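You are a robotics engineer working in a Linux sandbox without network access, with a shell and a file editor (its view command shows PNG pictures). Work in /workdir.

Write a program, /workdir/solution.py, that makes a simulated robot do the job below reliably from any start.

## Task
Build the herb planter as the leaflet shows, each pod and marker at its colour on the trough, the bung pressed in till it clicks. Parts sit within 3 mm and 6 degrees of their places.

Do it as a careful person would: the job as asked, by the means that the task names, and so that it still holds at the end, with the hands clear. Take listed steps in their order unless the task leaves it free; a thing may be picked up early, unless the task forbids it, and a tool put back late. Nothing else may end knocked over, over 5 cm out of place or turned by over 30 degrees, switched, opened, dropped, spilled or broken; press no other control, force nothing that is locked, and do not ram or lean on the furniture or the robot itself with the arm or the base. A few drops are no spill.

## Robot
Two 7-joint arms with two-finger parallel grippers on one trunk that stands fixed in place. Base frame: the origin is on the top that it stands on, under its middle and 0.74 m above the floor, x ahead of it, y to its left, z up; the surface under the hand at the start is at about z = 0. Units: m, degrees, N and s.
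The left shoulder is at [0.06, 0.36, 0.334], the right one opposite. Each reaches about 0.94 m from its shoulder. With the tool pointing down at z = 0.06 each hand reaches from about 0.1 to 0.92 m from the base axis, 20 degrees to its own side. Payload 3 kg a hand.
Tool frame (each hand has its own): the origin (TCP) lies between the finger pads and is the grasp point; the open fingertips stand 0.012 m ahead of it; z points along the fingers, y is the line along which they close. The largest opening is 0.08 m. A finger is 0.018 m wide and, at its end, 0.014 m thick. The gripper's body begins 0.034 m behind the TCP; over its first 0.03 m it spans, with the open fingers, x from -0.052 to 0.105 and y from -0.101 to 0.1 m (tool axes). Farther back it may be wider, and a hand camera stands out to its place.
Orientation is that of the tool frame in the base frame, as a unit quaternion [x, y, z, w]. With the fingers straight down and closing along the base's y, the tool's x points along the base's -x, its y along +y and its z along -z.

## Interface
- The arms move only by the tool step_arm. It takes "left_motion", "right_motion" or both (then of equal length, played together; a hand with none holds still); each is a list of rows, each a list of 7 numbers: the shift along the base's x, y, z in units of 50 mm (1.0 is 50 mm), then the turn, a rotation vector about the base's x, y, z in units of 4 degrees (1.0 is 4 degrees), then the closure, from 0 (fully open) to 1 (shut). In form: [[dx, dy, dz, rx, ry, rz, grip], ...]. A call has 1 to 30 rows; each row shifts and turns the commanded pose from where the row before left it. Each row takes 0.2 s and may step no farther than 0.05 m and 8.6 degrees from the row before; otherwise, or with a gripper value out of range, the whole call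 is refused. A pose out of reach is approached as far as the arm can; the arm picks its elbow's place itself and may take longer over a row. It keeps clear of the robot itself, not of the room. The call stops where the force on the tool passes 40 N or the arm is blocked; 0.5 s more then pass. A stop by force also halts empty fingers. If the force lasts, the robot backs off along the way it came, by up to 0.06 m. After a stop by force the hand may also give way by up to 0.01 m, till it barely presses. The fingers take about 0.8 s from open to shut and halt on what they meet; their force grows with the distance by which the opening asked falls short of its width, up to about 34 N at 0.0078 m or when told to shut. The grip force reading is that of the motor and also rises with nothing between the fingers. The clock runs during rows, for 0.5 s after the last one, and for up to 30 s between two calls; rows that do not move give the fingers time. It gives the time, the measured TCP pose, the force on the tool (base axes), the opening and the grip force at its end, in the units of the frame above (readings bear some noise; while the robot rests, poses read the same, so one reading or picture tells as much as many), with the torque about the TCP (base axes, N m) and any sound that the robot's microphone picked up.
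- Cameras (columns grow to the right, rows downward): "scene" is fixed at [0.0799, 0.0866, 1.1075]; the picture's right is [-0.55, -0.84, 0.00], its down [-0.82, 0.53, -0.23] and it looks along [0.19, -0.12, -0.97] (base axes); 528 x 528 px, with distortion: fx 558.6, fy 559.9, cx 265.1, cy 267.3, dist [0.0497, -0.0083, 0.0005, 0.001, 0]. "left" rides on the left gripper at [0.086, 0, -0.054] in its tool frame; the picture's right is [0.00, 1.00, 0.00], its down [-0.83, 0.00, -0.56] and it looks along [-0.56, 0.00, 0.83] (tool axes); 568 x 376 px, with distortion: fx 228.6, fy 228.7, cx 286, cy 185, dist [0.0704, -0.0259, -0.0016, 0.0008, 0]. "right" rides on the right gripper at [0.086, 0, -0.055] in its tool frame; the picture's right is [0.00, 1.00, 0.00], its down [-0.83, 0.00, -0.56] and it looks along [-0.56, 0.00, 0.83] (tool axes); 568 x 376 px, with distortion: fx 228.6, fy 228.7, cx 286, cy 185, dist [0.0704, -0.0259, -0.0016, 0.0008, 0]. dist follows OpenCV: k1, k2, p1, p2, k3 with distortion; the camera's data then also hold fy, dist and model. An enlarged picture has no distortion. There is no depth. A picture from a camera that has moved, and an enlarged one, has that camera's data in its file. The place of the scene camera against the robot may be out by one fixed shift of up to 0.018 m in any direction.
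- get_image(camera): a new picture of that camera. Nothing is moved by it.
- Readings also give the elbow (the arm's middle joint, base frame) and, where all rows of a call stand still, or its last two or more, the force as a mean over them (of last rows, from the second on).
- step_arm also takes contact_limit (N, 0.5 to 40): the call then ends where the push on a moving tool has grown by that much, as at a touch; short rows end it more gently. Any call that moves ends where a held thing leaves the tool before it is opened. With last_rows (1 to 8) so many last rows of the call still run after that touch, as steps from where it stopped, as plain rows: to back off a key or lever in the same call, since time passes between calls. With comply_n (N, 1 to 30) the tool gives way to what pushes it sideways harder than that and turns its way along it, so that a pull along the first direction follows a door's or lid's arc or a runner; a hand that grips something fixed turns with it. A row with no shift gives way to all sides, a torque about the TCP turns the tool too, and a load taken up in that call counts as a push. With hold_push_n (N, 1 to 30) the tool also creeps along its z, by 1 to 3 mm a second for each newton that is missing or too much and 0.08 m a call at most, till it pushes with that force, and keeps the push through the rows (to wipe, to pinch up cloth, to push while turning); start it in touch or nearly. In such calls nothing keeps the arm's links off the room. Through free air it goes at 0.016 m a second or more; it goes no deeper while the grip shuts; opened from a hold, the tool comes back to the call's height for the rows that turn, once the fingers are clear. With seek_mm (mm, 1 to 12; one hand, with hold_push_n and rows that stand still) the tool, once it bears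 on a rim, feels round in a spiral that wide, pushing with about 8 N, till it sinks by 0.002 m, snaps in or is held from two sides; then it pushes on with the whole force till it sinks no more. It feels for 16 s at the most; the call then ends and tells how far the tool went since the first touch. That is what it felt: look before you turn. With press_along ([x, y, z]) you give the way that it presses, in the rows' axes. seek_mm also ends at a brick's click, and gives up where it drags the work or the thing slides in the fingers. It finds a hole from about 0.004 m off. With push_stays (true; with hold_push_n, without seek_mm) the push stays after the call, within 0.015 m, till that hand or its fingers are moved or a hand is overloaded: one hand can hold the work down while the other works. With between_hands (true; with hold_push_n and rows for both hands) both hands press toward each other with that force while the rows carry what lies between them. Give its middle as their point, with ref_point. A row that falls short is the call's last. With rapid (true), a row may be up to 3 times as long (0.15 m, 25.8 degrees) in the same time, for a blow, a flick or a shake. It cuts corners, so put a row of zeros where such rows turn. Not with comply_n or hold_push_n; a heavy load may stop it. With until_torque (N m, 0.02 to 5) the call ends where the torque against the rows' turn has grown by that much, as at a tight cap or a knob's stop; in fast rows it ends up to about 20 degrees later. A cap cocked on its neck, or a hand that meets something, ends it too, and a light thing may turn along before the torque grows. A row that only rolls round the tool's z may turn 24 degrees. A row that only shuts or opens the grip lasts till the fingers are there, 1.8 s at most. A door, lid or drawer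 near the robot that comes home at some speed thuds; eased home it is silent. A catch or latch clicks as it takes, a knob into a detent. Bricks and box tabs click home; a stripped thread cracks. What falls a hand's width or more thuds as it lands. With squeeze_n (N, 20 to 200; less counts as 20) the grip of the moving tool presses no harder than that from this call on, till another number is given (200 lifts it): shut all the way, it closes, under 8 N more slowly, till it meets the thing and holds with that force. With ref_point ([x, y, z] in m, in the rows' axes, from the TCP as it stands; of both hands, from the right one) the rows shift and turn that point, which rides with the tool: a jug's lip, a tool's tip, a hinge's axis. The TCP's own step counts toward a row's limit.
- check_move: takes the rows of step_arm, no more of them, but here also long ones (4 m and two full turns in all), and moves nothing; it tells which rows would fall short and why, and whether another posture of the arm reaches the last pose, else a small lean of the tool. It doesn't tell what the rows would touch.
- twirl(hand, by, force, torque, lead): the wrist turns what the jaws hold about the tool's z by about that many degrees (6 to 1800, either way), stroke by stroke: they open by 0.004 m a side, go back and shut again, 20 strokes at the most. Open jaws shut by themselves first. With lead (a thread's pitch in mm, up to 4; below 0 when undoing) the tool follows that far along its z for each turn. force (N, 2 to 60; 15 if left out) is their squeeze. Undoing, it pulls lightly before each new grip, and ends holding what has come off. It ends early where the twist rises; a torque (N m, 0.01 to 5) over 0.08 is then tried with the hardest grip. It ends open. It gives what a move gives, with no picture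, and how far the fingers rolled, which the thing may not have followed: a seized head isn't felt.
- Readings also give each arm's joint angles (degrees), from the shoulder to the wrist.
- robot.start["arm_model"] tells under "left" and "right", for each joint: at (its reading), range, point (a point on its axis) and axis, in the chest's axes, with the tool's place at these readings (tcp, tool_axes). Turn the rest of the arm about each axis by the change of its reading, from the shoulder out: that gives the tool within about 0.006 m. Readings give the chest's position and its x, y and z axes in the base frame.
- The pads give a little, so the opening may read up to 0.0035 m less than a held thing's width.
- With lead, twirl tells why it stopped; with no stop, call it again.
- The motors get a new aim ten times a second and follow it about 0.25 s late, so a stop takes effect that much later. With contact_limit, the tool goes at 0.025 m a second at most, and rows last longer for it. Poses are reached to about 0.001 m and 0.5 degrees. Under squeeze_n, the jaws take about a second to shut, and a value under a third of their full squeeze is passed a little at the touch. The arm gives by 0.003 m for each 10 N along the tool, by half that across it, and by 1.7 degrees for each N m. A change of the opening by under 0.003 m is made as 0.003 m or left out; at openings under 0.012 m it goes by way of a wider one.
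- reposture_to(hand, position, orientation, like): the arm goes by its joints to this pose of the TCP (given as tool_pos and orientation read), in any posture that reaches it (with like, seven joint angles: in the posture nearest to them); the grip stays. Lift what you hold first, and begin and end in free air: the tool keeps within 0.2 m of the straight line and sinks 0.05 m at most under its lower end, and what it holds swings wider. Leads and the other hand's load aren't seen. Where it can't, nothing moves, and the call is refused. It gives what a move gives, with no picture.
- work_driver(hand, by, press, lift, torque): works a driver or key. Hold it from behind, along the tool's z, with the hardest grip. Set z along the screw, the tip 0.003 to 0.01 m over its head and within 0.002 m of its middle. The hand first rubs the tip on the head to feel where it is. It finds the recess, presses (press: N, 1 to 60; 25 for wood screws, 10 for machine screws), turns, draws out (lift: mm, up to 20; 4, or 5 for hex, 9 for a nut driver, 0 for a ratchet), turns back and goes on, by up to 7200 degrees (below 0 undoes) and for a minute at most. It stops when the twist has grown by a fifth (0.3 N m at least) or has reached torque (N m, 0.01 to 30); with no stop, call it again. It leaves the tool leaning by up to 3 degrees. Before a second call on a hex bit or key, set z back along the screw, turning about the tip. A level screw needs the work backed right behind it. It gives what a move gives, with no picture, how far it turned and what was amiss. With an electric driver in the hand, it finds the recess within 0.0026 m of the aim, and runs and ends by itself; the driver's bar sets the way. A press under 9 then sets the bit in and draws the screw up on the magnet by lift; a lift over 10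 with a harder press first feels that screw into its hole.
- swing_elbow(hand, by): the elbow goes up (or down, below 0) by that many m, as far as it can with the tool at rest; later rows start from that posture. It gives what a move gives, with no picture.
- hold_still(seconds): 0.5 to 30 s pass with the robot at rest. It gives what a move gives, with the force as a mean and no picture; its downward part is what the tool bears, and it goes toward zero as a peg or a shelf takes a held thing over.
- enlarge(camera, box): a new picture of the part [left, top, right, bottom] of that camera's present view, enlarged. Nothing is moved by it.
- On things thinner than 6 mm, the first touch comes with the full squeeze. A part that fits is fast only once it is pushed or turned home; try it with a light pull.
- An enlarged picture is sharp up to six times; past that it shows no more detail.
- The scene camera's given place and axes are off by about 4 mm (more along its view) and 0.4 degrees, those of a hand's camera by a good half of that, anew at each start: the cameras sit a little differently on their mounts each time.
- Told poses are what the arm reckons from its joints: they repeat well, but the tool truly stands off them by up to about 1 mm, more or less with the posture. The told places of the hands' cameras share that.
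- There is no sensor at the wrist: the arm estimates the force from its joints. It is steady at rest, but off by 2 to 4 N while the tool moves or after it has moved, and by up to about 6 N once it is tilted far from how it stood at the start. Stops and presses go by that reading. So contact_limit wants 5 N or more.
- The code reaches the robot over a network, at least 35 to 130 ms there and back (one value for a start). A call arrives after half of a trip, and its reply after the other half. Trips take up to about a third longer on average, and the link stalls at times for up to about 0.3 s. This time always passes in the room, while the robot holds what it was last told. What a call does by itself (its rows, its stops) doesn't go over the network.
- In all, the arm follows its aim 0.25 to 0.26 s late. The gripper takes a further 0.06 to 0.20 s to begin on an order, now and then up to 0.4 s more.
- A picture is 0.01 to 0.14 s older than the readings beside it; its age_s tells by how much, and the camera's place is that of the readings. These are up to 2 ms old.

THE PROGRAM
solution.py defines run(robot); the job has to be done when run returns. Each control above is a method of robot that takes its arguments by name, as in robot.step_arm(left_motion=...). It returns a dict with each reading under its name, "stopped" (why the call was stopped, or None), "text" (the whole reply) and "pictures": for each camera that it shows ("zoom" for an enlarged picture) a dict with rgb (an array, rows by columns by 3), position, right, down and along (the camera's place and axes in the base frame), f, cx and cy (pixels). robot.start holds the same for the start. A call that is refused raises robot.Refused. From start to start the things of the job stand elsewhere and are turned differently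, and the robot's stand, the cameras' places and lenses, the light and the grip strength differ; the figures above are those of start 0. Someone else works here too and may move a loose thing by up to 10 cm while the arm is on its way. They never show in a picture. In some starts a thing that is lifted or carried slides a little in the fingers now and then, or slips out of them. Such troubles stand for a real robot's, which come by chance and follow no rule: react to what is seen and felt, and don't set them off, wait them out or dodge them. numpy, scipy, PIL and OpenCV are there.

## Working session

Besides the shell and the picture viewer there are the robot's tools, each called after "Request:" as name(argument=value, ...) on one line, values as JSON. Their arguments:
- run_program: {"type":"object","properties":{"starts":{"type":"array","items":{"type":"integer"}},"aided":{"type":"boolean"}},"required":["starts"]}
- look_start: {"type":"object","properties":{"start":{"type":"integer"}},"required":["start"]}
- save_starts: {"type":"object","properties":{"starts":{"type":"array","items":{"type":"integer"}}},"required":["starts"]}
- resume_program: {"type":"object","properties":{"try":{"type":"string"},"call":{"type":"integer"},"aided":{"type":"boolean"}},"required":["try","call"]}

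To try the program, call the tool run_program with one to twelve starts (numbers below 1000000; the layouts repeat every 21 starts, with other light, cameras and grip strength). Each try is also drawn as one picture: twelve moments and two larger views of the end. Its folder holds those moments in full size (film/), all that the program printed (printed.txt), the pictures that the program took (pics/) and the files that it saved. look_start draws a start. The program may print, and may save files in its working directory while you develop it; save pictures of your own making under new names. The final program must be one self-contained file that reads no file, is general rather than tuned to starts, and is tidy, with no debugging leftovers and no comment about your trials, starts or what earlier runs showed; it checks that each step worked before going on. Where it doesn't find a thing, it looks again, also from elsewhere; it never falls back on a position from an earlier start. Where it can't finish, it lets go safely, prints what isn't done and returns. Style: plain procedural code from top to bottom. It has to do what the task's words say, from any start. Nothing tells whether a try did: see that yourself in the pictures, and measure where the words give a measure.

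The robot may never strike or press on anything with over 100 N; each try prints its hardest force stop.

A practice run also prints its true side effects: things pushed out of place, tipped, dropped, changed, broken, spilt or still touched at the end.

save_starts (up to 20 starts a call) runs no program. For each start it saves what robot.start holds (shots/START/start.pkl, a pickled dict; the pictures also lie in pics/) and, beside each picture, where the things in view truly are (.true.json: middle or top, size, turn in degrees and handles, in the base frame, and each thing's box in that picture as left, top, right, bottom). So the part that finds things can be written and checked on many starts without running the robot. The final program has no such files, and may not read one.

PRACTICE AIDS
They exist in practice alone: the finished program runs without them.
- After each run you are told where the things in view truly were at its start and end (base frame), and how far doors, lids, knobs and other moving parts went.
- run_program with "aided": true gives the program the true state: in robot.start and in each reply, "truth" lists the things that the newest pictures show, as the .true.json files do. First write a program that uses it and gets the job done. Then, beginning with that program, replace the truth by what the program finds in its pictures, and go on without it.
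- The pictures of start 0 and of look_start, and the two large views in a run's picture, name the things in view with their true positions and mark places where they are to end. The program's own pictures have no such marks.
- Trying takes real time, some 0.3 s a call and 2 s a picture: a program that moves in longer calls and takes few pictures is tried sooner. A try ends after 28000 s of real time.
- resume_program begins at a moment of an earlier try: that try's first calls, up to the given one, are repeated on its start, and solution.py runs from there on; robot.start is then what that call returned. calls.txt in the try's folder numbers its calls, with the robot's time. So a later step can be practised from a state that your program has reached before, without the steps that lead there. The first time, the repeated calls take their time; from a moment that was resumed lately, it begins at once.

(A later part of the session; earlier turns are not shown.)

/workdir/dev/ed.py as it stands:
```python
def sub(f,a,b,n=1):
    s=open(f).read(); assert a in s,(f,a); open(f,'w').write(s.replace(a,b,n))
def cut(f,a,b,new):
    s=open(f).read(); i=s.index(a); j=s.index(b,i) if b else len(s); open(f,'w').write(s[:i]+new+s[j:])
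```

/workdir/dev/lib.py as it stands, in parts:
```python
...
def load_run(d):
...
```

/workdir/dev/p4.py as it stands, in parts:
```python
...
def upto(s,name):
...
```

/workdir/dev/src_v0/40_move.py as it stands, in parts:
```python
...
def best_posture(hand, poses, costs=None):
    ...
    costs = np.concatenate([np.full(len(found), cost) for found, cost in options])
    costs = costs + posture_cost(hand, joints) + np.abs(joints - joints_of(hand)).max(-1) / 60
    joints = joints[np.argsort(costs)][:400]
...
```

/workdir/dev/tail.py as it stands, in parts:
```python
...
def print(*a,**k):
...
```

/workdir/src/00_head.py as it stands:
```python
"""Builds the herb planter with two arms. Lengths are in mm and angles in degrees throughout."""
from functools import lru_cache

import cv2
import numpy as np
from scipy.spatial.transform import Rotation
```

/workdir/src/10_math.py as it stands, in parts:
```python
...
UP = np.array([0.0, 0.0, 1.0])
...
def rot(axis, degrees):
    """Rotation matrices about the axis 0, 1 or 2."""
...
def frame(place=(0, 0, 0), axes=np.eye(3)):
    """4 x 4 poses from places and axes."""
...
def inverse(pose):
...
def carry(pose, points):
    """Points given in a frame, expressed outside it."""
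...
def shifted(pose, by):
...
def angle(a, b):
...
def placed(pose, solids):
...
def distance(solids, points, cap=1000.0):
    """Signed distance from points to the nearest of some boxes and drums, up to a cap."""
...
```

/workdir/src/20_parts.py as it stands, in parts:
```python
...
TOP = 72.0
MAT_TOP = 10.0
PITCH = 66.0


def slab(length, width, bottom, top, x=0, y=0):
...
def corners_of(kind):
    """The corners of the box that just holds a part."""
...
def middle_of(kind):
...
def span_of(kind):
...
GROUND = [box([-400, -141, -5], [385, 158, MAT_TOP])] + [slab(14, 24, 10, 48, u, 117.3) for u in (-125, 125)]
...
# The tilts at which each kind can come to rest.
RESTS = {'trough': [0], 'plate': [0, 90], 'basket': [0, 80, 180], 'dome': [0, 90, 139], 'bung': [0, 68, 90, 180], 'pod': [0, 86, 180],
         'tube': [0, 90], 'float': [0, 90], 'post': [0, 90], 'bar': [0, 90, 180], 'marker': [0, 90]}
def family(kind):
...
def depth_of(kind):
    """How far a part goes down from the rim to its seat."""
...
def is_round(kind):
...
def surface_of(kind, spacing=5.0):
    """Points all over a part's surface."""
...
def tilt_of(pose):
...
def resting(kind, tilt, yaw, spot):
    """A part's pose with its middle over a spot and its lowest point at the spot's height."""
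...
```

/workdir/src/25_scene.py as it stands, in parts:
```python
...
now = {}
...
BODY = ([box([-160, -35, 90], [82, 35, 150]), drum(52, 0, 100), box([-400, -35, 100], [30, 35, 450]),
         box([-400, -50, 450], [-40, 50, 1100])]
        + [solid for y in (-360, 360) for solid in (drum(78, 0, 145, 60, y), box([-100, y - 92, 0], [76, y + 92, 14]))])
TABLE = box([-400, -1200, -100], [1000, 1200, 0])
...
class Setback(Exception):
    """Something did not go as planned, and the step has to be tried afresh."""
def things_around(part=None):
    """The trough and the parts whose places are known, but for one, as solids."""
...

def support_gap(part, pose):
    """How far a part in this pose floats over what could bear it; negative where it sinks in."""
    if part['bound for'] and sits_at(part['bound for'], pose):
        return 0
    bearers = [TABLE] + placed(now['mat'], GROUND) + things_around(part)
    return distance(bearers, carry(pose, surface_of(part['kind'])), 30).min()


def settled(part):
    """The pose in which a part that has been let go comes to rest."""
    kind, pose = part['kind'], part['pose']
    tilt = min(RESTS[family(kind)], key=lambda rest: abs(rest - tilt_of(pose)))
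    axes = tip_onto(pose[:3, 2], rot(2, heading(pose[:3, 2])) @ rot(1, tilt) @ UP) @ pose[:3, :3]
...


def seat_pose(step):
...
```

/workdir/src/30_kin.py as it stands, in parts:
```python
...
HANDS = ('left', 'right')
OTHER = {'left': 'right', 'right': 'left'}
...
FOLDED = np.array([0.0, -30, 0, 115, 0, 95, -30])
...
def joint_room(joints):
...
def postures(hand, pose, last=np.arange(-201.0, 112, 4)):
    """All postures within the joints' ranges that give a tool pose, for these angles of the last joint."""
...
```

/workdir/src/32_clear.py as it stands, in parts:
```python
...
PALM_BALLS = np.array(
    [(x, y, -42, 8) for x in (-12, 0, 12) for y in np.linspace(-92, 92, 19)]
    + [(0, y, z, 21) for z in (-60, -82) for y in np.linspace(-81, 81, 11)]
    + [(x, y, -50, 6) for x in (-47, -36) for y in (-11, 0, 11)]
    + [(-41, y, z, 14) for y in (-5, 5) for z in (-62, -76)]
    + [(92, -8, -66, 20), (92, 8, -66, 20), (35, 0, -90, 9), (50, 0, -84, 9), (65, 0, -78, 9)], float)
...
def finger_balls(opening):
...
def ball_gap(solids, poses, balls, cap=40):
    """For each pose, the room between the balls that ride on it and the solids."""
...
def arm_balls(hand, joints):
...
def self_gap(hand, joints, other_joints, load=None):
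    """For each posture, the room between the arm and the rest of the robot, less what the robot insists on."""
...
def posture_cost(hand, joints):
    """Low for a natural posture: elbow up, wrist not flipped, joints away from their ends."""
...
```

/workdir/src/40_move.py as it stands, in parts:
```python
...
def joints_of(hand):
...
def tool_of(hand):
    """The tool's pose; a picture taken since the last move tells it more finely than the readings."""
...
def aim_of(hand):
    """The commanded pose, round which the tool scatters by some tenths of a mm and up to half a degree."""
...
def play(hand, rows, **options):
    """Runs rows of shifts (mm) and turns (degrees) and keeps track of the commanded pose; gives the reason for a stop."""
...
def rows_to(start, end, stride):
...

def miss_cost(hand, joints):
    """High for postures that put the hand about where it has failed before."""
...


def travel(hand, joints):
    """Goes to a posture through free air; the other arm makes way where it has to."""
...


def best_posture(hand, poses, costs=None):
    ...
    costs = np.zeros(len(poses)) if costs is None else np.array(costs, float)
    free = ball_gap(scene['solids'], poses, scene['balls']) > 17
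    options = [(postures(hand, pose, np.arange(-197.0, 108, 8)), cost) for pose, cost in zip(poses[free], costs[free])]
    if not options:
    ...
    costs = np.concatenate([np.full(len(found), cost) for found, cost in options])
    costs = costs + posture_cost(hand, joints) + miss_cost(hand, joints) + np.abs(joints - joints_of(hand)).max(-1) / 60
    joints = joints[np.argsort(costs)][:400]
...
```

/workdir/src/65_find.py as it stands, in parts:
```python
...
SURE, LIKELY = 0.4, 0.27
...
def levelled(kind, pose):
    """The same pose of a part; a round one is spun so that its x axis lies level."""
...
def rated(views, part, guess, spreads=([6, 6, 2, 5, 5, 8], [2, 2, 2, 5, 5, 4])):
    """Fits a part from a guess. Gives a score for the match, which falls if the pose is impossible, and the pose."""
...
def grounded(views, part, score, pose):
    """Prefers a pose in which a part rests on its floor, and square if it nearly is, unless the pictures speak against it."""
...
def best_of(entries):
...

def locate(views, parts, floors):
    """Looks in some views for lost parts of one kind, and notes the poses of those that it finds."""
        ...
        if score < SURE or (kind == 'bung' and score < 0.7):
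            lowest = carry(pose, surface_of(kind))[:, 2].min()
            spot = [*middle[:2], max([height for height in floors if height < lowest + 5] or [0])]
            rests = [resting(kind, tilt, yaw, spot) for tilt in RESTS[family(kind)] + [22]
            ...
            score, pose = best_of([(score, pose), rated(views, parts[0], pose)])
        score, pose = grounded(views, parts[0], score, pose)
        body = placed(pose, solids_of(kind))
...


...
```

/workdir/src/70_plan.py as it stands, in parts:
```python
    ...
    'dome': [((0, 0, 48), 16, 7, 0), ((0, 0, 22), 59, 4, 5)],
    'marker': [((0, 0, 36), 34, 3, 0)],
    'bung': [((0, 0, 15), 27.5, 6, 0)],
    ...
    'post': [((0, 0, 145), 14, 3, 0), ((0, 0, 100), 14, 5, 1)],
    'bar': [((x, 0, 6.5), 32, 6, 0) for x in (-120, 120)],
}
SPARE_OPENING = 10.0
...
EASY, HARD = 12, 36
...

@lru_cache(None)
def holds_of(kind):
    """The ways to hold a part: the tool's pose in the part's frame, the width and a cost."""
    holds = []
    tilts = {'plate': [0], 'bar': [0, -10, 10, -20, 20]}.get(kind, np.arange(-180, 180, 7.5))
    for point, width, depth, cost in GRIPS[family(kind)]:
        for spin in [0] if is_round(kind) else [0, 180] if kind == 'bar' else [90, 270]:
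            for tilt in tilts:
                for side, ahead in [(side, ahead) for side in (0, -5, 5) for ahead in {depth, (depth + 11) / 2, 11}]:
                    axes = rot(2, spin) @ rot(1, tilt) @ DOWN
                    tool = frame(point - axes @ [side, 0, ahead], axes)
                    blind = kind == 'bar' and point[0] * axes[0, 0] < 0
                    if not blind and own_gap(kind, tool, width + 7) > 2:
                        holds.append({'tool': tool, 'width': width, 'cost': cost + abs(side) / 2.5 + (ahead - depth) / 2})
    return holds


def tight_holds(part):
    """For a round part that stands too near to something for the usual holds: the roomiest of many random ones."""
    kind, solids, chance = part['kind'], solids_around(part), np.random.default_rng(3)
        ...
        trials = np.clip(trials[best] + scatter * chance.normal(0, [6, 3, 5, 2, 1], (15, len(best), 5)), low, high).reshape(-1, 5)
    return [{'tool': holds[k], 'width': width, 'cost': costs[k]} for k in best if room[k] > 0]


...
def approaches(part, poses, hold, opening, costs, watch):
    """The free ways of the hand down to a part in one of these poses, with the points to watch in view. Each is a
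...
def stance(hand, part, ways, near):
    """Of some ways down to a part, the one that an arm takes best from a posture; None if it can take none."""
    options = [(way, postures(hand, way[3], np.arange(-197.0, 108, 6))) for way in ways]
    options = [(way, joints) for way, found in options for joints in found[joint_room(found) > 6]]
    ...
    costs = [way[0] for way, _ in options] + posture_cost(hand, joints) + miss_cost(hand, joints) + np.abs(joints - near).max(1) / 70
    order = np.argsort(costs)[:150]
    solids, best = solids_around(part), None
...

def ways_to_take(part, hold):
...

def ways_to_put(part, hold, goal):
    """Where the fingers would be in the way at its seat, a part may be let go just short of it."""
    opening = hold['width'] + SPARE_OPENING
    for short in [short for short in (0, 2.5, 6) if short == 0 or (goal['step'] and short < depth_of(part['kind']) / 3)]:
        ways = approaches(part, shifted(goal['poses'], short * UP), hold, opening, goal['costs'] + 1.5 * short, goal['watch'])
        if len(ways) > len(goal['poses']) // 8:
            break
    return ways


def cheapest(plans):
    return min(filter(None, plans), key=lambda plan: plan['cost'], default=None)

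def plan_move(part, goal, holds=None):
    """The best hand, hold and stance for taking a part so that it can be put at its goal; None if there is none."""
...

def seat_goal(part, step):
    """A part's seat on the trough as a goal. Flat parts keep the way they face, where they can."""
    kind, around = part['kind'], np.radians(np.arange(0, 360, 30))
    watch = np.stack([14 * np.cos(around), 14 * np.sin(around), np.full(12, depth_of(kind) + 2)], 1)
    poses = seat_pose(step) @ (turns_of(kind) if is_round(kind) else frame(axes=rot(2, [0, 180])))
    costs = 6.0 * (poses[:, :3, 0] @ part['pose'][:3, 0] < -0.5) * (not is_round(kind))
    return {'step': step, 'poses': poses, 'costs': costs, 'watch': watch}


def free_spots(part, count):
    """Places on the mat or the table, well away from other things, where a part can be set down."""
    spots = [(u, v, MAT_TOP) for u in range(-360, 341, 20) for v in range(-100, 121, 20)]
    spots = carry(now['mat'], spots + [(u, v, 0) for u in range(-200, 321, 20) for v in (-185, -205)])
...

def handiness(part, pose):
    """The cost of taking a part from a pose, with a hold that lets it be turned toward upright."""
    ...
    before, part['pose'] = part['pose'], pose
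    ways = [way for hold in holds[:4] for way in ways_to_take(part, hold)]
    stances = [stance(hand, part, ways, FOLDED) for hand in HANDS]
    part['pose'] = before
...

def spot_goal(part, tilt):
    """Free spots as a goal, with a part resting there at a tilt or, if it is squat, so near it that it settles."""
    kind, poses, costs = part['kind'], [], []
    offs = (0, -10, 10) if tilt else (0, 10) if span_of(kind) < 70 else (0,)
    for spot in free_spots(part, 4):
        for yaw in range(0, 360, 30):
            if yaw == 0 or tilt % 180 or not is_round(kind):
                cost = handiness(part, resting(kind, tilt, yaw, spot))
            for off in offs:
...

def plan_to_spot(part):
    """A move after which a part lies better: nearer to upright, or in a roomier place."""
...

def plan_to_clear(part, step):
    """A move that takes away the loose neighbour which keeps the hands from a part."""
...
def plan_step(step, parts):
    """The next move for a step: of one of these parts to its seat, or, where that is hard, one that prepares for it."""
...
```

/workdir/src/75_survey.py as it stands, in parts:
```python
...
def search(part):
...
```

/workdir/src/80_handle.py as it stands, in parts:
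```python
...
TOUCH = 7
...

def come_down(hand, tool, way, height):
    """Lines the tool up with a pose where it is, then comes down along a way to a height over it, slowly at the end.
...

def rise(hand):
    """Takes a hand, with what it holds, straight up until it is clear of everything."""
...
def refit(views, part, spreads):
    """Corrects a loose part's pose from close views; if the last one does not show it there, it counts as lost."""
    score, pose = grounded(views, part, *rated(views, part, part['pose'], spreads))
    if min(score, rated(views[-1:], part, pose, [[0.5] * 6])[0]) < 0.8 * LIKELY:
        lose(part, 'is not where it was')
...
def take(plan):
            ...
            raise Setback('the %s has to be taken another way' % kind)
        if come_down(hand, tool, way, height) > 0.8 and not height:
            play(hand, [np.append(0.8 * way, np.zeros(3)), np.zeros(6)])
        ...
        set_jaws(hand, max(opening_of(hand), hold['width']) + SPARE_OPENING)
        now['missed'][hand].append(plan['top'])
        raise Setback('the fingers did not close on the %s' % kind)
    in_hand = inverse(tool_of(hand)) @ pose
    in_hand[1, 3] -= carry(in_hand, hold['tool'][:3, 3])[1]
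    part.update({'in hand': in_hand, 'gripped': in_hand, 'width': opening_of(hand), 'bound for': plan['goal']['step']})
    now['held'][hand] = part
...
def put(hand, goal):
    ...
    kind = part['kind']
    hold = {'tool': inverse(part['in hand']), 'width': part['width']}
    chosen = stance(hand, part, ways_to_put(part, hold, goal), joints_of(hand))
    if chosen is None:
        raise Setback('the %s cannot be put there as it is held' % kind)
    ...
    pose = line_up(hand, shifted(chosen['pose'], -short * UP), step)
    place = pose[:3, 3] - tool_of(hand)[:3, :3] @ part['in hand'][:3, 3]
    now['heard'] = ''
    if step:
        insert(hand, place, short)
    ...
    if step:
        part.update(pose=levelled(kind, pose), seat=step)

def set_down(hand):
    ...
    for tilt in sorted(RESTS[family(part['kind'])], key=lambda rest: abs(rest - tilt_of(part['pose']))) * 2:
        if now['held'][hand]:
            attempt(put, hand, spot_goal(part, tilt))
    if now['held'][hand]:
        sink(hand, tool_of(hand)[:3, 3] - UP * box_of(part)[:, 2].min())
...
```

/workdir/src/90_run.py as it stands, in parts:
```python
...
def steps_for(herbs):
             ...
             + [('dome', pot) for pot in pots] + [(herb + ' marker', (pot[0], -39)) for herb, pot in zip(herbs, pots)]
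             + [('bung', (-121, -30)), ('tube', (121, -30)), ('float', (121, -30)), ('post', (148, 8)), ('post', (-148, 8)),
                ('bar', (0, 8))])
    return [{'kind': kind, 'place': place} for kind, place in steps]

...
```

```bash
cd /workdir && export OMP_NUM_THREADS=1 OPENBLAS_NUM_THREADS=1 && python3 dev/g7.py; python3 dev/p4.py 4 "yellow marker" 3; grep -h "==" runs/029_start{4,6,12}/printed.txt | awk '$7>22' | cut -c1-110 | uniq -f3 | head -40
```

```text
027_start9 right [ 78.8  50.9 -72.1 166.   45.8  74.  -66.9] [ 173. -433.   72.] self 16  15: the arm would meet the robot's body; short by 0.004 m and 0.0 degrees)
   link 5 [ 247. -360.  161.] body 4 94.0
   hull [ 0. 22.  2. 11.] [ 170. -411.   76.] body 4 32.0
   arms 1 0 314.0 other [ 29.9 -24.5 -80.1 110.    0.3 105.  -30.4]
029_start4 right [ 39.3  40.4  40.8 116.  -61.9  45.8 -57.7] [194. 208.  63.] self 15 w 4: the arm would meet the robot's body; short by 0.003 m and 0.0 degrees)
   link 5 [162. 274. 183.] body 6 41.0
   hull [  0. -78. -84.  25.] [172. 287. 144.] body 6 31.0
   arms 4 0 33.0 other [ 29.5 -24.2 -79.9 110.1   0.4 105.  -30.7]
left tau15 lean15 yaw-179 zdir180 up100 [ 30. 305. 405.  36.  46.] [-99 -99 -99 -99 -99] [ 51. -13.  23. 168. 155. -22. -83.]
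left tau15 lean15 yaw1 zdir180 up100 [ 30. 305. 405.  31.  46.] [-99 -99 -99 -99 -99] [-129.   13. -157.  168.  155.  -22.   97.]
right tau15 lean15 yaw1 zdir180 up100 [ 35.  24. 286. 192.  48.] [ 14.  17. 252. 192.  34.] [ 20.  43.  66. 117. -66.  61. -59.]
right tau23 lean22 yaw1 zdir-180 up100 [ 19.   5. 259. 191.  35.] [  9.  -1. 216. 191.  25.] [-145.  -31. -131.  118.  -60.   54.  -59.]
right tau23 lean22 yaw1 zdir-180 up100 [ 18.   5. 261. 191.  34.] [  8.  -1. 218. 191.  25.] [ 34.  31.  50. 118. -60.  55. -59.]
right tau23 lean22 yaw1 zdir-180 up100 [ 23.   2. 287. 190.  39.] [  5.  -4. 287. 191.  21.] [  13.   89.   92.  117. -105.  106.  -53.]
right tau15 lean15 yaw-179 zdir180 up100 [ -7.  24. 243. 199.   9.] [ -2.  17. 188. 198.  14.] [ 64.  21.  16. 121. -32.  40. 103.]
right tau30 lean30 yaw1 zdir-180 up100 [ 11. -11. 251. 190.  27.] [ -0. -14. 206. 190.  16.] [ 35.  32.  51. 118. -68.  60. -53.]
[  38  16] == plate: left cost 9 lean 0 yaw -180 at [194. -82.  10.   0. -90.]  (0s)
[ 109  23] == basket: right cost 9 lean 0 yaw -66 at [ 383. -303.   10.    0. -141.]  (1s)
[ 148  30] == basket: left cost 11 lean 0 yaw 135 at [ 307. -316.   10.    0. -135.]  (1s)
[ 192  37] == basket: left cost 14 lean 8 yaw 48 at [ 220. -326.   10.    0. -177.]  (2s)
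[ 227  44] == green pod: right cost 7 lean 0 yaw -150 at [289. 143.   9.   0. -60.]  (1s)
[ 272  51] == purple pod: left cost 6 lean 0 yaw -164 at [440. 187.   9.   0.  46.]  (1s)
[ 316  58] == yellow pod: right cost 11 lean 8 yaw -0 at [196.  84.  10.   0.  75.]  (2s)
[ 370  65] == dome: right cost 3 lean 0 yaw -24 at [ 446. -415.   11.    0.  141.]  (0s)
[ 409  76] == dome: right cost 14 lean 33 yaw -90 at [ 270. -474.    9.   18.   -0.]  (18s)
[ 463  85] == dome: right cost 25 lean 52 yaw -43 at [ 162. -441.   10.    0.  152.]  (14s)
[ 511  92] == green marker: right cost 16 lean 7 yaw -180 at [254. 208.  10.   0. -90.]  (0s)
[ 553 101] == purple marker: right cost 18 lean 0 yaw 180 at [309. 208.  10.   0. -90.]  (1s)
[ 588 108] == yellow marker: right cost 38 lean 15 yaw 0 at [199. 208.  10.   0. -90.]  (1s)
[ 605 110] == yellow marker: right cost 41 lean 15 yaw 0 at [200. 208.  10.   0. -90.]  (1s)
[ 656 118] == yellow marker: right cost 41 lean 15 yaw 0 at [199. 208.  10.   0. -90.]  (1s)
[ 669 120] == yellow marker: right cost 41 lean 15 yaw 0 at [200. 208.  10.   0. -90.]  (1s)
[  38  16] == plate: left cost 10 lean 0 yaw -178 at [ 157. -112.    9.    0.   92.]  (1s)
[ 117  25] == basket: right cost 7 lean 0 yaw -177 at [ 439. -385.    9.    0.   93.]  (0s)
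[ 156  32] == basket: left cost 16 lean 7 yaw 86 at [ 300. -409.    9.    0.   11.]  (6s)
[ 195  38] == basket: right cost 11 lean 7 yaw 169 at [ 382. -403.    9.    0. -131.]  (1s)
[ 229  45] == basket: left cost 29 lean 30 yaw -15 at [ 186. -357.    9.    0.   60.]  (4s)
[ 275  52] == green pod: left cost 7 lean 0 yaw 70 at [261.  50.  10.   0. -35.]  (1s)
[ 310  59] == purple pod: left cost 9 lean 0 yaw 95 at [406.  66.  10.   0.  35.]  (1s)
[ 347  66] == yellow pod: left cost 13 lean 8 yaw -15 at [186.  46.  10.   0.  15.]  (3s)
[ 387  73] == dome: right cost 7 lean 0 yaw -157 at [ 414. -537.    9.    0.   98.]  (1s)
[ 432  84] == dome: right cost 12 lean 15 yaw 149 at [ 305. -504.    9.    0.  104.]  (6s)
[ 472  93] == dome: right cost 22 lean 16 yaw -40 at [ 220. -563.    8.    1. -145.]  (3s)
[ 514 100] == green marker: left cost 30 lean 15 yaw -177 at [223. 113.  11.   0. -87.]  (1s)
[ 599 111] == purple marker: left cost 20 lean 0 yaw -177 at [278. 115.  11.   0. -87.]  (1s)
[ 637 120] == tube: right cost 28 lean 7 yaw -169 at [180. 177.  10.   0. -34.] STAGE (4s)
[ 689 124] == yellow marker: right cost 33 lean 7 yaw 3 at [168. 110.  11.   0. -87.]  (1s)
[ 747 135] == bung: left cost 44 lean 12 yaw 59 at [ 164. -253.    9.    0.   88.] STAGE (13s)
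[ 814 140] == bung: left cost 9 lean 0 yaw 60 at [ 104. -163.   -0.    0.   -0.]  (1s)
[ 862 146] == tube: right cost 28 lean 15 yaw 165 at [ 343. -451.    9.    0.   -0.]  (7s)
[ 914 153] == float: left cost 20 lean 15 yaw 139 at [245. 179.  10.   0.   4.]  (3s)
[ 965 160] == post: left cost 10 lean 0 yaw -122 at [347. 119.  10.   0.  13.]  (2s)
[  37  16] == plate: left cost 13 lean 9 yaw -22 at [ 154.  -82.    9.    9. -111.]  (0s)
[ 115  23] == basket: right cost 5 lean 0 yaw -130 at [ 422. -347.   10.    0.   80.]  (0s)
[ 156  30] == basket: left cost 14 lean 0 yaw 8 at [ 308. -372.   10.    0.  -97.]  (4s)
[ 203  37] == basket: left cost 19 lean 8 yaw 19 at [ 216. -372.   10.    0.  109.]  (2s)
```

```bash
cd /workdir && export OMP_NUM_THREADS=1 OPENBLAS_NUM_THREADS=1 && cat > dev/g8.py <<'P'
exec(open('/workdir/dev/lib.py').read())
import re,json
R=[]
for d in sorted(glob.glob('runs/02[7-9]_*')+glob.glob('runs/0[3-9]*')):
    try: L=load_run(d)
    except Exception: continue
    seen=[]
    for n,text,_ in L['events']:
        if 'joint angles' not in text: continue
        g=lambda h:np.array(json.loads(re.search(h+r'_joint angles: (.*)',text).group(1)))
        for h in HANDS:
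            q,o=g(h),g(OTHER[h]); op=1000*float(re.search(h+r'_opening: (.*)',text).group(1))
            c,t=arm_balls(h,q); B=np.vstack([PALM_BALLS,finger_balls(op)]); P=carry(t,B[:,:3])
            G=np.array([distance([b],P,300)-B[:,3] for b in BODY]); i,j=np.unravel_index(G.argmin(),G.shape)
            if G.min()>60: continue
            bad=h+' hand out of reach' in text
            if any(np.abs(q-s).max()<3 and b==bad for s,b in seen): continue
            seen.append((q,bad)); R.append((G.min(),d[5:],h,'STOP' if bad else '','body',i,B[j],P[j].round(),'tcp',t[:3,3].round(),'self %.0f'%self_gap(h,q[None],o)[0]))
for r in sorted(R,key=lambda r:r[0])[:22]: print('%.0f'%r[0],*r[1:])
P
python3 dev/g8.py
```

```text
24 029_start8 left  body 4 [-12. -92. -42.   8.] [ 170. -365.  136.] tcp [ 230. -434.   90.] self 12
25 027_start9 right  body 4 [ 4.  41.9  9.   3. ] [ 161. -392.  130.] tcp [ 172. -433.  122.] self 16
25 027_start9 right STOP body 4 [ 4.  41.9  9.   3. ] [ 161. -392.   80.] tcp [ 173. -433.   72.] self 16
27 029_start12 right  body 0 [ 12. -92. -42.   8.] [111.  53. 113.] tcp [ 99. 131.  49.] self 16
27 029_start12 left  body 4 [-47.  11. -50.   6.] [ 160. -312.  108.] tcp [ 208. -308.   59.] self 10
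28 029_start6 left  body 4 [-47. -11. -50.   6.] [ 130. -272.   87.] tcp [ 166. -247.   33.] self 10
29 027_start9 left  body 4 [ 92.   8. -66.  20.] [ 169. -295.   85.] tcp [ 178. -195.   33.] self 14
29 029_start6 left  body 4 [-47. -11. -50.   6.] [ 127. -270.  112.] tcp [ 163. -245.   58.] self 10
29 027_start9 right  body 4 [ 92.   8. -66.  20.] [ 156. -444.  142.] tcp [ 180. -422.   33.] self 13
30 027_start9 right  body 4 [ 4.  41.9  9.   3. ] [ 160. -409.  135.] tcp [ 173. -449.  128.] self 24
31 029_start8 right  body 6 [ 92.   8. -66.  20.] [119. 245. 112.] tcp [225. 243.  72.] self 16
32 027_start9 left  body 0 [-47. -11. -50.   6.] [120. -26.  91.] tcp [147. -36.  28.] self 14
32 027_start9 right  body 4 [ 4.   31.25  9.    3.  ] [ 169. -391.  137.] tcp [ 179. -422.  133.] self 17
32 029_start12 left  body 4 [-47. -11. -50.   6.] [ 175. -374.  151.] tcp [ 216. -372.   96.] self 18
32 029_start11 left  body 4 [-47. -11. -50.   6.] [ 175. -350.  149.] tcp [ 195. -360.   83.] self 16
33 027_start9 right  body 4 [ 4.   36.95  9.    3.  ] [ 170. -392.   61.] tcp [ 181. -428.   55.] self 20
33 027_start9 left  body 0 [-47. -11. -50.   6.] [121. -26. 116.] tcp [148. -36.  52.] self 16
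34 029_start6 left  body 4 [-47.  11. -50.   6.] [ 174. -367.  161.] tcp [ 192. -360.   95.] self 21
34 029_start12 right  body 6 [ 12.  92. -42.   8.] [103. 248. 139.] tcp [ 97. 148. 122.] self 18
34 029_start4 right STOP body 6 [  0. -81. -82.  21.] [173. 290. 142.] tcp [194. 208.  63.] self 15
34 029_start4 right  body 6 [  0. -81. -82.  21.] [173. 290. 150.] tcp [194. 208.  71.] self 15
39 027_start0 left  body 4 [-12. -92. -42.   8.] [ 152. -275.  138.] tcp [ 222. -334.   95.] self 22
```

```bash
cd /workdir && grep -h -B7 -A6 "cannot be put" runs/029_*/printed.txt | cut -c1-150 | head -60
```

```text
[ 379  61]    in hand 0.89 bottom [-1.1   1.21  0.89] top [-1.06  1.37  0.78] turn [-0.19  0.1   0.07]
[ 385  62]    in hand 0.93 bottom [ 0.01  0.03 -0.04] top [-0.01  0.02  0.01] turn [ 0.   -0.05 -0.01]
[ 388  62]    sink left -0.0 F [-0.9 -0.2  3.5] off [-0.39  0.46] at [264.59  52.65  24.34] open 33.9
[ 392  62] == yellow pod: right cost 27 lean 41 yaw 150 at [ 362. -401.   24.   86.   60.]  (1s)
[ 400  63]    refit 0.69 (was 0.59) [ 2.58  2.06 -0.77] tilt 83.8 free 0.69/83.7
[ 404  64]    refit 0.76 (was 0.59) [ 0.13 -0.17 -0.09] tilt 83.5 free 0.76/83.5
[ 412  64]    held 33.6 [ 0.25  0.03 -0.07  0.    0.16  0.23]
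Setback: the yellow pod cannot be put there as it is held.
Setback: the yellow pod cannot be put there as it is held.
Setback: the yellow pod cannot be put there as it is held.
[ 412  64] set down
[ 416  65]    in hand 0.82 bottom [-0.34  0.38  0.69] top [-0.54  1.26  0.9 ] turn [ 0.45  0.27 -0.68]
[ 422  66]    in hand 0.83 bottom [-0.01 -0.01 -0.  ] top [ 0.03 -0.02 -0.04] turn [-0.01 -0.05  0.01]
[ 425  66]    sink left 0.1 F [1.2 0.  0.8] off [ 0.07 -0.33] at [265.37  53.09  24.48] open 33.6
[ 429  66] == yellow pod: right cost 25 lean 41 yaw 150 at [ 362. -401.   24.   86.   60.]  (1s)
[ 434  67]    refit 0.72 (was 0.59) [ 0.03  1.   -0.94] tilt 83.5 free 0.72/83.5
--
[ 610 109] == bung: right cost 61 lean 45 yaw -122 at [ 166. -166.   20.  180.  163.] STAGE (13s)
[ 631 110]    refit 0.55 (was 0.70) [1.45 0.24 1.58] tilt 180.0 free 0.55/178.9
[ 636 111]    refit 0.55 (was 0.70) [-0.06 -0.06 -0.18] tilt 180.0 free 0.55/179.0
[ 644 111]    held 26.5 [-0.29  0.    0.09  0.02  0.22 -0.16]
[ 654 112]    in hand 0.58 bottom [-0.05  0.2   0.27] top [-0.08  0.23  0.25] turn [-0.06 -0.09 -0.05]
[ 659 113]    in hand 0.51 bottom [-5.41  0.11  0.78] top [-3.56  0.03  2.42] turn [0.17 6.76 0.13]
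Setback: the bung has turned in the fingers.
Setback: the bung cannot be put there as it is held.
Setback: the bung cannot be put there as it is held.
[ 662 113] set down
Setback: the bung cannot be put there as it is held.
Setback: the bung cannot be put there as it is held.
[ 662 113]    reposture False [-82.   0.  46. 123. -65.   9.  16.] [-103.   25.   56.  165. -131.  -17.   24.]
[ 679 114]    in hand 0.53 bottom [-8.89  0.04  6.73] top [-8.13 -0.08  7.3 ] turn [0.24 2.59 0.21]
[ 684 115]    in hand 0.52 bottom [-0.1   0.03  0.04] top [-0.1   0.07  0.04] turn [-0.07 -0.   -0.05]
[ 687 115]    sink left -1.5 F [-2.3 -2.   0.8] off [-0.19  0.25] at [338.51 -59.06  28.53] open 26.5
[ 691 115] == bung: right cost 50 lean 53 yaw 105 at [ 308. -339.   30.  180.    0.] STAGE (12s)
[ 708 116]    refit 0.39 (was 0.70) [ 1.59 -3.42  1.72] tilt 180.0 free 0.39/178.6
--
[ 741 119] == bung: right cost 30 lean 45 yaw -150 at [ 379. -342.   23.   90.  120.]  (0s)
[ 749 120]    refit 0.24 (was 0.70) [-3.59 -4.31  0.74] tilt 92.1 free 0.24/92.4
[ 754 121]    refit 0.25 (was 0.70) [-0.95  1.59 -0.64] tilt 90.5 free 0.25/90.6
[ 761 121]    held 26.7 [-0.35 -0.05 -0.05 -0.15  0.04  0.02]
[ 770 123]    in hand 0.50 bottom [-1.17 -0.08  3.58] top [-4.79  0.5   8.46] turn [ 0.36 16.68 -1.72]
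[ 770 123]    trough 0.71 [-0.67  1.59 -0.27  0.01]
Setback: the bung has turned in the fingers.
Setback: the bung cannot be put there as it is held.
Setback: the bung cannot be put there as it is held.
[ 770 123] set down
Setback: the bung cannot be put there as it is held.
[ 783 124]    in hand 0.36 bottom [-0.46 -0.12 -0.25] top [-1.69  0.15  2.52] turn [ 0.15  8.28 -0.76]
Setback: the bung has turned in the fingers.
[ 788 125]    in hand 0.35 bottom [-0.08  0.01  0.06] top [-0.08  0.02  0.06] turn [ 0.01 -0.   -0.02]
[ 794 126]    in hand 0.41 bottom [ 0.14 -0.02 -0.08] top [ 0.14 -0.02 -0.07] turn [ 0.01  0.03 -0.01]
[ 797 126]    sink left -1.1 F [ 0.1 -1.1  1.4] off [-0.14  0.66] at [347.23  14.04  22.47] open 26.7
[ 801 126] == bung: right cost 28 lean 45 yaw -120 at [ 383. -346.   23.   90.  150.]  (1s)
```

```bash
cd /workdir && export OMP_NUM_THREADS=1 OPENBLAS_NUM_THREADS=1 && cp -r src dev/src_v2 && python3 - <<'P'
import sys; sys.path.insert(0,'dev')
from ed import *
sub('src/20_parts.py',"'bung': [0, 68, 90, 180], 'pod': [0, 86, 180]","'bung': [0, 66, 180], 'pod': [0, 84, 180]")
# support
cut('src/25_scene.py',"def support_gap","def settled",'''def support_gap(part, pose):
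    """How far a part in this pose floats over what could bear it; negative where it sinks in. In the opening that
    it was bound for, it can be at any height."""
    if part['bound for']:
        x, y, z = (pose - seat_pose(part['bound for']))[:3, 3]
        if np.hypot(x, y) < 10 and -4 < z < depth_of(part['kind']) and tilt_of(pose) < 30:
            return 0
    bearers = [TABLE] + placed(now['mat'], GROUND) + things_around(part)
    return distance(bearers, carry(pose, surface_of(part['kind'])), 30).min()


''')
# misses
cut('src/40_move.py',"def miss_cost","def travel",'''def miss_cost(hand, tools):
    """High for tool poses near those at which a hand has failed before."""
    marks = np.array([(0, 0, -150), (60, 0, 0)])
    aparts = [np.linalg.norm(carry(tools, marks) - carry(tool, marks), axis=-1).max(-1) for tool in now['missed'][hand]]
    return sum(30 * np.maximum(0, 1 - apart / 50) for apart in aparts)


''')
sub('src/40_move.py',"    free = ball_gap(scene['solids'], poses, scene['balls']) > 17\n","    costs = costs + miss_cost(hand, poses)\n    free = ball_gap(scene['solids'], poses, scene['balls']) > 17\n")
sub('src/40_move.py',"posture_cost(hand, joints) + miss_cost(hand, joints) + np.abs","posture_cost(hand, joints) + np.abs")
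cut('src/70_plan.py',"    options = [(way, postures(hand, way[3]","    order = np.argsort(costs)[:150]",'''    ways = [(cost + np.sum(miss_cost(hand, np.array([tool, top]))), pose, tool, top) for cost, pose, tool, top in ways]
    options = [(way, postures(hand, way[3], np.arange(-197.0, 108, 6))) for way in ways]
    options = [(way, joints) for way, found in options for joints in found[joint_room(found) > 6]]
    if not options:
        return None
    joints = np.array([joints for _, joints in options])
    costs = [way[0] for way, _ in options] + posture_cost(hand, joints) + np.abs(joints - near).max(1) / 70
''')
cut('src/70_plan.py',"def ways_to_put","def cheapest",'''def ways_to_put(part, hold, goal):
    """Where the fingers would be in the way at its seat, a part may be let go short of it."""
    opening, ways = hold['width'] + SPARE_OPENING, []
    for short in [short for short in (0, 2.5, 6, 12) if short == 0 or (goal['step'] and short < depth_of(part['kind']) / 3)]:
        found = approaches(part, shifted(goal['poses'], short * UP), hold, opening, goal['costs'] + 1.5 * short, goal['watch'])
        ways += found
        if len(found) > len(goal['poses']) // 3:
            break
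    return ways


''')
cut('src/70_plan.py',"def seat_goal","def free_spots",'''def seat_goal(part, step):
    """A part's seat on the trough as a goal. Flat parts keep the way they face, where they can, unless the seat is
    only a spare one."""
    kind, around = part['kind'], np.radians(np.arange(0, 360, 30))
    watch = np.stack([14 * np.cos(around), 14 * np.sin(around), np.full(12, depth_of(kind) + 2)], 1)
    any_way = is_round(kind) or step['spare']
    poses = seat_pose(step) @ frame(axes=rot(2, np.arange(0, 360, 15 if any_way else 180)))
    costs = 6.0 * (poses[:, :3, 0] @ part['pose'][:3, 0] < -0.5) * (not any_way) + EASY * step['spare']
    return {'step': step, 'poses': poses, 'costs': costs, 'watch': watch}


''')
sub('src/70_plan.py',"    ways = [way for hold in holds[:4] for way in ways_to_take(part, hold)]\n","    ways = sum(islice(filter(None, (ways_to_take(part, hold) for hold in holds[:48])), 4), [])\n")
sub('src/00_head.py',"from functools import lru_cache\n","from functools import lru_cache\nfrom itertools import islice\n")
sub('src/70_plan.py',"    offs = (0, -10, 10) if tilt else (0, 10) if span_of(kind) < 70 else (0,)\n","    offs = [0] if span_of(kind) > 70 else [0, -10, 10, 24] if tilt else [0, 10]\n")
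cut('src/70_plan.py',"def plan_to_spot","def plan_to_clear",'''def resting_goals(part, tilt):
    """Where a part can be left for a while at a tilt. A marker stands only in a hole; those of the posts are free."""
    if family(part['kind']) == 'marker' and not tilt:
        return [seat_goal(part, {'kind': part['kind'], 'place': place, 'spare': True}) for place in POST_PLACES]
    return [spot_goal(part, tilt)]


def plan_to_spot(part):
    """A move after which a part lies better: nearer to upright, or in a roomier place."""
    kind = part['kind']
    goals = [goal for tilt in RESTS[family(kind)] if tilt < tilt_of(part['pose']) + 12 for goal in resting_goals(part, tilt)]
    plan = cheapest(plan_move(part, goal) for goal in goals)
    return plan_move(part, goals[-1], tight_holds(part)) if plan is None and is_round(kind) else plan


''')
sub('src/20_parts.py',"PITCH = 66.0\n","PITCH = 66.0\nPOST_PLACES = [(148, 8), (-148, 8)]\n")
sub('src/90_run.py',"""('float', (121, -30)), ('post', (148, 8)), ('post', (-148, 8)),
                ('bar', (0, 8))])
    return [{'kind': kind, 'place': place} for""","""('float', (121, -30))]
             + [('post', place) for place in POST_PLACES] + [('bar', (0, 8))])
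    return [{'kind': kind, 'place': place, 'spare': False} for""")
# come down
cut('src/80_handle.py',"def come_down","def rise",'''def come_down(hand, tool, way, height, leeway=0):
    """Lines the tool up with a pose where it is, then comes down along a way to a height over it, slowly at the end.
    Gives how far above that height it has ended, as after a touch; some leeway may be allowed for that."""
    start = aim_of(hand)
    above = max(height, (start[:3, 3] - tool[:3, 3]) @ way)
    stops = [start] + [shifted(tool, way * level) for level in (above, min(above, max(height, 7)), height)]
    rows = [row for one, two, stride in zip(stops, stops[1:], (5, 4.5, 1.5)) for row in rows_to(one, two, stride)]
    play(hand, rows + [np.zeros(6)], contact_limit=TOUCH + 2)
    check_held(hand)
    miss = (tool_of(hand) - stops[-1])[:3, 3]
    if np.linalg.norm(miss - way * np.clip(miss @ way, 0, leeway)) > 3.2:
        now['missed'][hand].append(tool)
        raise Setback('the %s hand was held up on its way down' % hand)
    return miss @ way


''')
sub('src/80_handle.py',"        if come_down(hand, tool, way, height) > 0.8 and not height:","        if come_down(hand, tool, way, height, max(0, 6 - inverse(hold['tool'])[2] @ [*hold['point'], 1])) > 0.8 and not height:")
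sub('src/80_handle.py',"max(0, 6 - inverse(hold['tool'])[2] @ [*hold['point'], 1])","hold['leeway']")
sub('src/70_plan.py',"holds.append({'tool': tool, 'width': width, 'cost': cost + abs(side) / 2.5 + (ahead - depth) / 2})","holds.append({'tool': tool, 'width': width, 'leeway': max(0, 6 - ahead),\n                                      'cost': cost + abs(side) / 2.5 + (ahead - depth) / 2})")
sub('src/70_plan.py',"{'tool': holds[k], 'width': width, 'cost': costs[k]}","{'tool': holds[k], 'width': width, 'leeway': 0, 'cost': costs[k]}")
sub('src/80_handle.py',"        now['missed'][hand].append(plan['top'])\n","        now['missed'][hand].append(tool)\n")
sub('src/80_handle.py',"part.update({'in hand': in_hand, 'gripped': in_hand, 'width'","part.update({'in hand': in_hand, 'gripped': in_hand, 'hold': hold, 'width'")
sub('src/80_handle.py',"""    hold = {'tool': inverse(part['in hand']), 'width': part['width']}
    chosen = stance(hand, part, ways_to_put(part, hold, goal), joints_of(hand))
""","""    holds = [{'tool': inverse(part['in hand']), 'width': part['width']}]
    if np.abs(carry(part['hold']['tool'] @ part['in hand'], corners_of(kind)) - corners_of(kind)).max() < 3:
        holds.append(part['hold'])
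    chosen = next(filter(None, (stance(hand, part, ways_to_put(part, hold, goal), joints_of(hand)) for hold in holds)), None)
""")
sub('src/80_handle.py',"        part.update(pose=levelled(kind, pose), seat=step)","        part.update(pose=levelled(kind, pose), seat=None if step['spare'] else step)")
sub('src/80_handle.py',"    place = pose[:3, 3] - tool_of(hand)[:3, :3] @ part['in hand'][:3, 3]\n    now['heard'] = ''\n","    place = pose[:3, 3] - tool_of(hand)[:3, :3] @ part['in hand'][:3, 3]\n    now['heard'], part['bound for'] = '', step\n")
sub('src/80_handle.py',"""        if now['held'][hand]:
            attempt(put, hand, spot_goal(part, tilt))
""","""        for goal in resting_goals(part, tilt) if now['held'][hand] else []:
            if now['held'][hand]:
                attempt(put, hand, goal)
""")
# refit alternatives
cut('src/65_find.py',"            lowest = carry(pose, surface_of(kind))[:, 2].min()\n            spot","        score, pose = grounded(views, parts[0], score, pose)","            score, pose = best_of([(score, pose), best_rest(views, parts[0], pose, floors)])\n")
sub('src/65_find.py',"def locate(",'''def best_rest(views, part, pose, floors):
    """Tries all the ways in which a part can rest about where a pose has it; gives the best score and pose."""
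    kind = part['kind']
    lowest = carry(pose, surface_of(kind))[:, 2].min()
    spot = [*carry(pose, middle_of(kind))[:2], max([height for height in floors if height < lowest + 5] or [0])]
    rests = [resting(kind, tilt, yaw, spot) for tilt in RESTS[family(kind)] + [22]
             for yaw in ([0] if is_round(kind) and tilt % 180 == 0 else range(0, 360, 45))]
    best = best_of([rated(views, part, rest) for rest in rests + [pose]])
    return best_of([best, rated(views, part, best[1])])


def locate(''')
sub('src/80_handle.py',"""    score, pose = grounded(views, part, *rated(views, part, part['pose'], spreads))
""","""    score, pose = rated(views, part, part['pose'], spreads)
    if score < SURE:
        other_score, other = best_rest(views, part, pose, (0, MAT_TOP, TOP))
        if other_score > max(SURE, 1.3 * score):
            score, pose = other_score, other
    score, pose = grounded(views, part, score, pose)
""")
P
cat > dev/p11.py <<'P'
# dropped parts: p11.py START kinds... ; random lying poses, staging chain
exec(open('/workdir/dev/p4.py').read().split("if __name__=='__main__':\n    step")[0])
s=int(sys.argv[1]); N=int(sys.argv[2]); rng=np.random.default_rng(s)
for name in sys.argv[3:]:
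  for n in range(N):
    step,part=upto(s,name); kind=part['kind']
    for other in now['parts']:
        if other is not part and other['kind']==kind: other['pose']=None
    tilt=rng.choice(RESTS[family(kind)][1:])
    for _ in range(300):
        u,v=rng.uniform(-300,300),rng.uniform(-190,150); z=10 if v>-141 else 0
        pose=resting(kind,tilt,rng.uniform(0,360),carry(now['mat'],[u,v,z])); P=carry(pose,surface_of(kind))
        if distance(BODY+now['fixtures'][1:]+things_around(part),P).min()>rng.uniform(0,20) and distance(now['fixtures'][:1],P).min()>-.5: break
    part['pose']=pose; out='%d %s t%d (%d,%d) x%d:'%(s,kind,tilt,u,v,pose[0,3]); t0=time.time()
    for k in range(5):
        plan=plan_step(step,[part])
        if not plan: out+=' NONE'; break
        p=plan['part']; ch=stance(plan['hand'],p,ways_to_put(p,plan['hold'],plan['goal']),plan['joints']); st=plan['goal']['step']
        out+=' [%s%s c%.0f l%.0f/%.0f%s]'%('' if p is part else p['kind']+' ',plan['hand'][0],plan['cost'],angle(plan['tool'][:3,2],-UP),angle(ch['tool'][:3,2],-UP),'' if st and not st['spare'] else ' ->hole' if st else ' ->t%.0f'%tilt_of(ch['pose']))
        if st and not st['spare']: break
        p['pose']=ch['pose']; p['bound for']=st; p['pose']=levelled(p['kind'],settled(p))
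    else: out+=' LOOP'
    print(out,'%.0fs'%(time.time()-t0),flush=True)
P
(python3 dev/p11.py 11 3 "green marker" post float tube > dev/pa.txt 2>&1 & python3 dev/p11.py 4 3 "purple marker" post float tube > dev/pb.txt 2>&1; wait); cat dev/pa.txt dev/pb.txt
```

```text
11 green marker t90 (-211,125) x459: NONE 17s
11 green marker t90 (268,21) x366: [r c89 l0/0 ->t90] [r c39 l38/52 ->hole] [l c12 l8/7] 10s
11 green marker t90 (288,-120) x250: [r c103 l45/35 ->t100] [r c101 l0/0 ->t90] [r c39 l45/45 ->hole] [l c12 l8/7] 17s
11 post t90 (-250,114) x421: [l c27 l45/45] 2s
11 post t90 (104,-121) x284: [l c63 l0/0 ->t90] [r c30 l30/60] 13s
11 post t90 (243,47) x336: NONE 8s
11 float t90 (-204,148) x480: [l c36 l60/30] 1s
11 float t90 (143,-123) x215: [r c37 l52/38] 6s
11 float t90 (173,-105) x215: NONE 22s
11 tube t90 (241,66) x387: [r c31 l33/60] 0s
11 tube t90 (225,44) x447: [r c40 l17/8 ->t90] [r c22 l45/45] 7s
11 tube t90 (-2,109) x435: NONE 31s
4 purple marker t90 (265,-16) x295: [r c101 l0/10 ->t80] [r c39 l37/52 ->hole] [l c12 l8/7] 10s
4 purple marker t90 (222,-5) x316: [r c100 l8/18 ->t100] [r c38 l30/60 ->hole] [l c11 l8/7] 10s
4 purple marker t90 (-90,-113) x196: NONE 16s
4 post t90 (263,7) x231: [r c34 l30/60] 1s
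4 post t90 (230,-60) x333: [l c54 l8/8 ->t90] [r c23 l45/45] 11s
4 post t90 (249,-7) x377: [l c44 l0/0 ->t90] [r c24 l38/52] 12s
4 float t90 (0,135) x471: NONE 24s
4 float t90 (-190,-93) x165: NONE 23s
4 float t90 (244,86) x439: [r c32 l30/60] 1s
4 tube t90 (199,-69) x269: NONE 27s
4 tube t90 (-155,137) x402: [l c42 l0/0 ->t90] [r c23 l38/52] 6s
4 tube t90 (255,45) x316: [r c30 l33/60] 0s
```

```bash
cd /workdir && export OMP_NUM_THREADS=1 OPENBLAS_NUM_THREADS=1 && python3 - <<'P'
import sys; sys.path.insert(0,'dev')
from ed import *
cut('src/70_plan.py',"    'marker': [((0, 0, 36)","    'bar': [((x",'''    'marker': [((0, 0, 36), 34, 3, 0), ((0, 0, 25), 34, 3, 8)],
    'bung': [((0, 0, 15), 27.5, 6, 0)],
    'tube': [((0, 0, z), 19.6, 3, cost) for z, cost in ((74, 0), (42, 12), (12, 14))],
    'float': [((0, 0, 93), 12.5, 5, 0), ((0, 0, 50), 5, 5, 14), ((0, 0, 11), 13, 5, 12)],
    'post': [((0, 0, z), 14, 4, cost) for z, cost in ((145, 0), (100, 1), (55, 12), (15, 14))],
''')
P
(python3 dev/p11.py 11 3 "green marker" post float tube > dev/pa.txt 2>&1 & python3 dev/p11.py 4 3 "purple marker" post float tube > dev/pb.txt 2>&1; wait); cat dev/pa.txt dev/pb.txt
```

```text
11 green marker t90 (-211,125) x459: [post l c7 l0/0 ->t0] [r c105 l23/13 ->t100] [r c46 l30/60 ->hole] [l c15 l0/0] 28s
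11 green marker t90 (268,21) x366: [r c89 l0/0 ->t90] [r c39 l38/52 ->hole] [l c12 l8/7] 12s
11 green marker t90 (288,-120) x250: [r c107 l38/28 ->t100] [r c45 l30/60 ->hole] [l c15 l0/0] 18s
11 post t90 (-250,114) x421: [l c26 l45/45] 1s
11 post t90 (104,-121) x284: [l c100 l8/8 ->t90] [r c44 l0/0 ->t90] [r c21 l45/45] 23s
11 post t90 (243,47) x336: [r c57 l8/8 ->t90] [r c22 l45/45] 9s
11 float t90 (-204,148) x480: [l c36 l60/30] 1s
11 float t90 (143,-123) x215: [r c37 l52/38] 8s
11 float t90 (173,-105) x215: NONE 36s
11 tube t90 (241,66) x387: [r c31 l33/60] 1s
11 tube t90 (225,44) x447: [r c40 l17/8 ->t90] [r c22 l45/45] 8s
11 tube t90 (-2,109) x435: NONE 40s
4 purple marker t90 (265,-16) x295: [r c101 l0/10 ->t80] [r c39 l37/52 ->hole] [l c12 l8/7] 13s
4 purple marker t90 (222,-5) x316: [r c100 l8/18 ->t100] [r c38 l30/60 ->hole] [l c11 l8/7] 13s
4 purple marker t90 (-90,-113) x196: NONE 24s
4 post t90 (263,7) x231: [r c33 l30/60] 1s
4 post t90 (230,-60) x333: [l c54 l23/23 ->t90] [r c22 l52/37] 10s
4 post t90 (249,-7) x377: [l c44 l0/0 ->t90] [r c21 l45/45] 12s
4 float t90 (0,135) x471: NONE 32s
4 float t90 (-190,-93) x165: [r c53 l0/0 ->t90] [r c21 l45/45] 8s
4 float t90 (244,86) x439: [r c32 l30/60] 1s
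4 tube t90 (199,-69) x269: [l c71 l17/8 ->t90] [r c23 l38/52] 10s
4 tube t90 (-155,137) x402: [l c42 l0/0 ->t90] [r c23 l38/52] 7s
4 tube t90 (255,45) x316: [r c30 l33/60] 0s
```

```bash
cd /workdir && export OMP_NUM_THREADS=1 OPENBLAS_NUM_THREADS=1 && python3 - <<'P'
import sys; sys.path.insert(0,'dev')
from ed import *
cut('src/70_plan.py',"def handiness","def spot_goal",'''@lru_cache(None)
def handy_holds(kind, tilt):
    """A few holds by which a part that rests at a tilt, far from other things, can be taken and turned toward upright."""
    slant = tilt - min(tilt / 2, 45)
    holds = sorted(holds_of(kind), key=lambda hold: abs(angle(hold['tool'][:3, 2], -UP) - slant) / 3 + hold['cost'])
    alone = {'kind': kind, 'pose': resting(kind, tilt, 0, [500, 1000, 0])}
    return list(islice((hold for hold in holds if ways_to_take(alone, hold)), 4))


def handiness(part, tilt, yaw, spot):
    """The cost of taking a part again after it has been left on a spot."""
    before, part['pose'] = part['pose'], resting(part['kind'], tilt, yaw, spot)
    ways = [way for hold in handy_holds(part['kind'], tilt) for way in ways_to_take(part, hold)]
    stances = [stance(hand, part, ways, FOLDED) for hand in HANDS]
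    part['pose'] = before
    return min([chosen['cost'] for chosen in stances if chosen] + [60]) + tilt / 8


''')
sub('src/70_plan.py',"handiness(part, resting(kind, tilt, yaw, spot))","handiness(part, tilt, yaw, spot)")
P
(python3 dev/p11.py 11 3 "green marker" basket "green pod" dome bung plate bar > dev/pa.txt 2>&1 & python3 dev/p11.py 4 3 "purple marker" basket "yellow pod" dome bung plate bar > dev/pb.txt 2>&1; wait); cat dev/pa.txt dev/pb.txt
```

```text
Still running in the background as job /tmp/bash_jobs.1000/7641ac343f5a (pid 6887).
```

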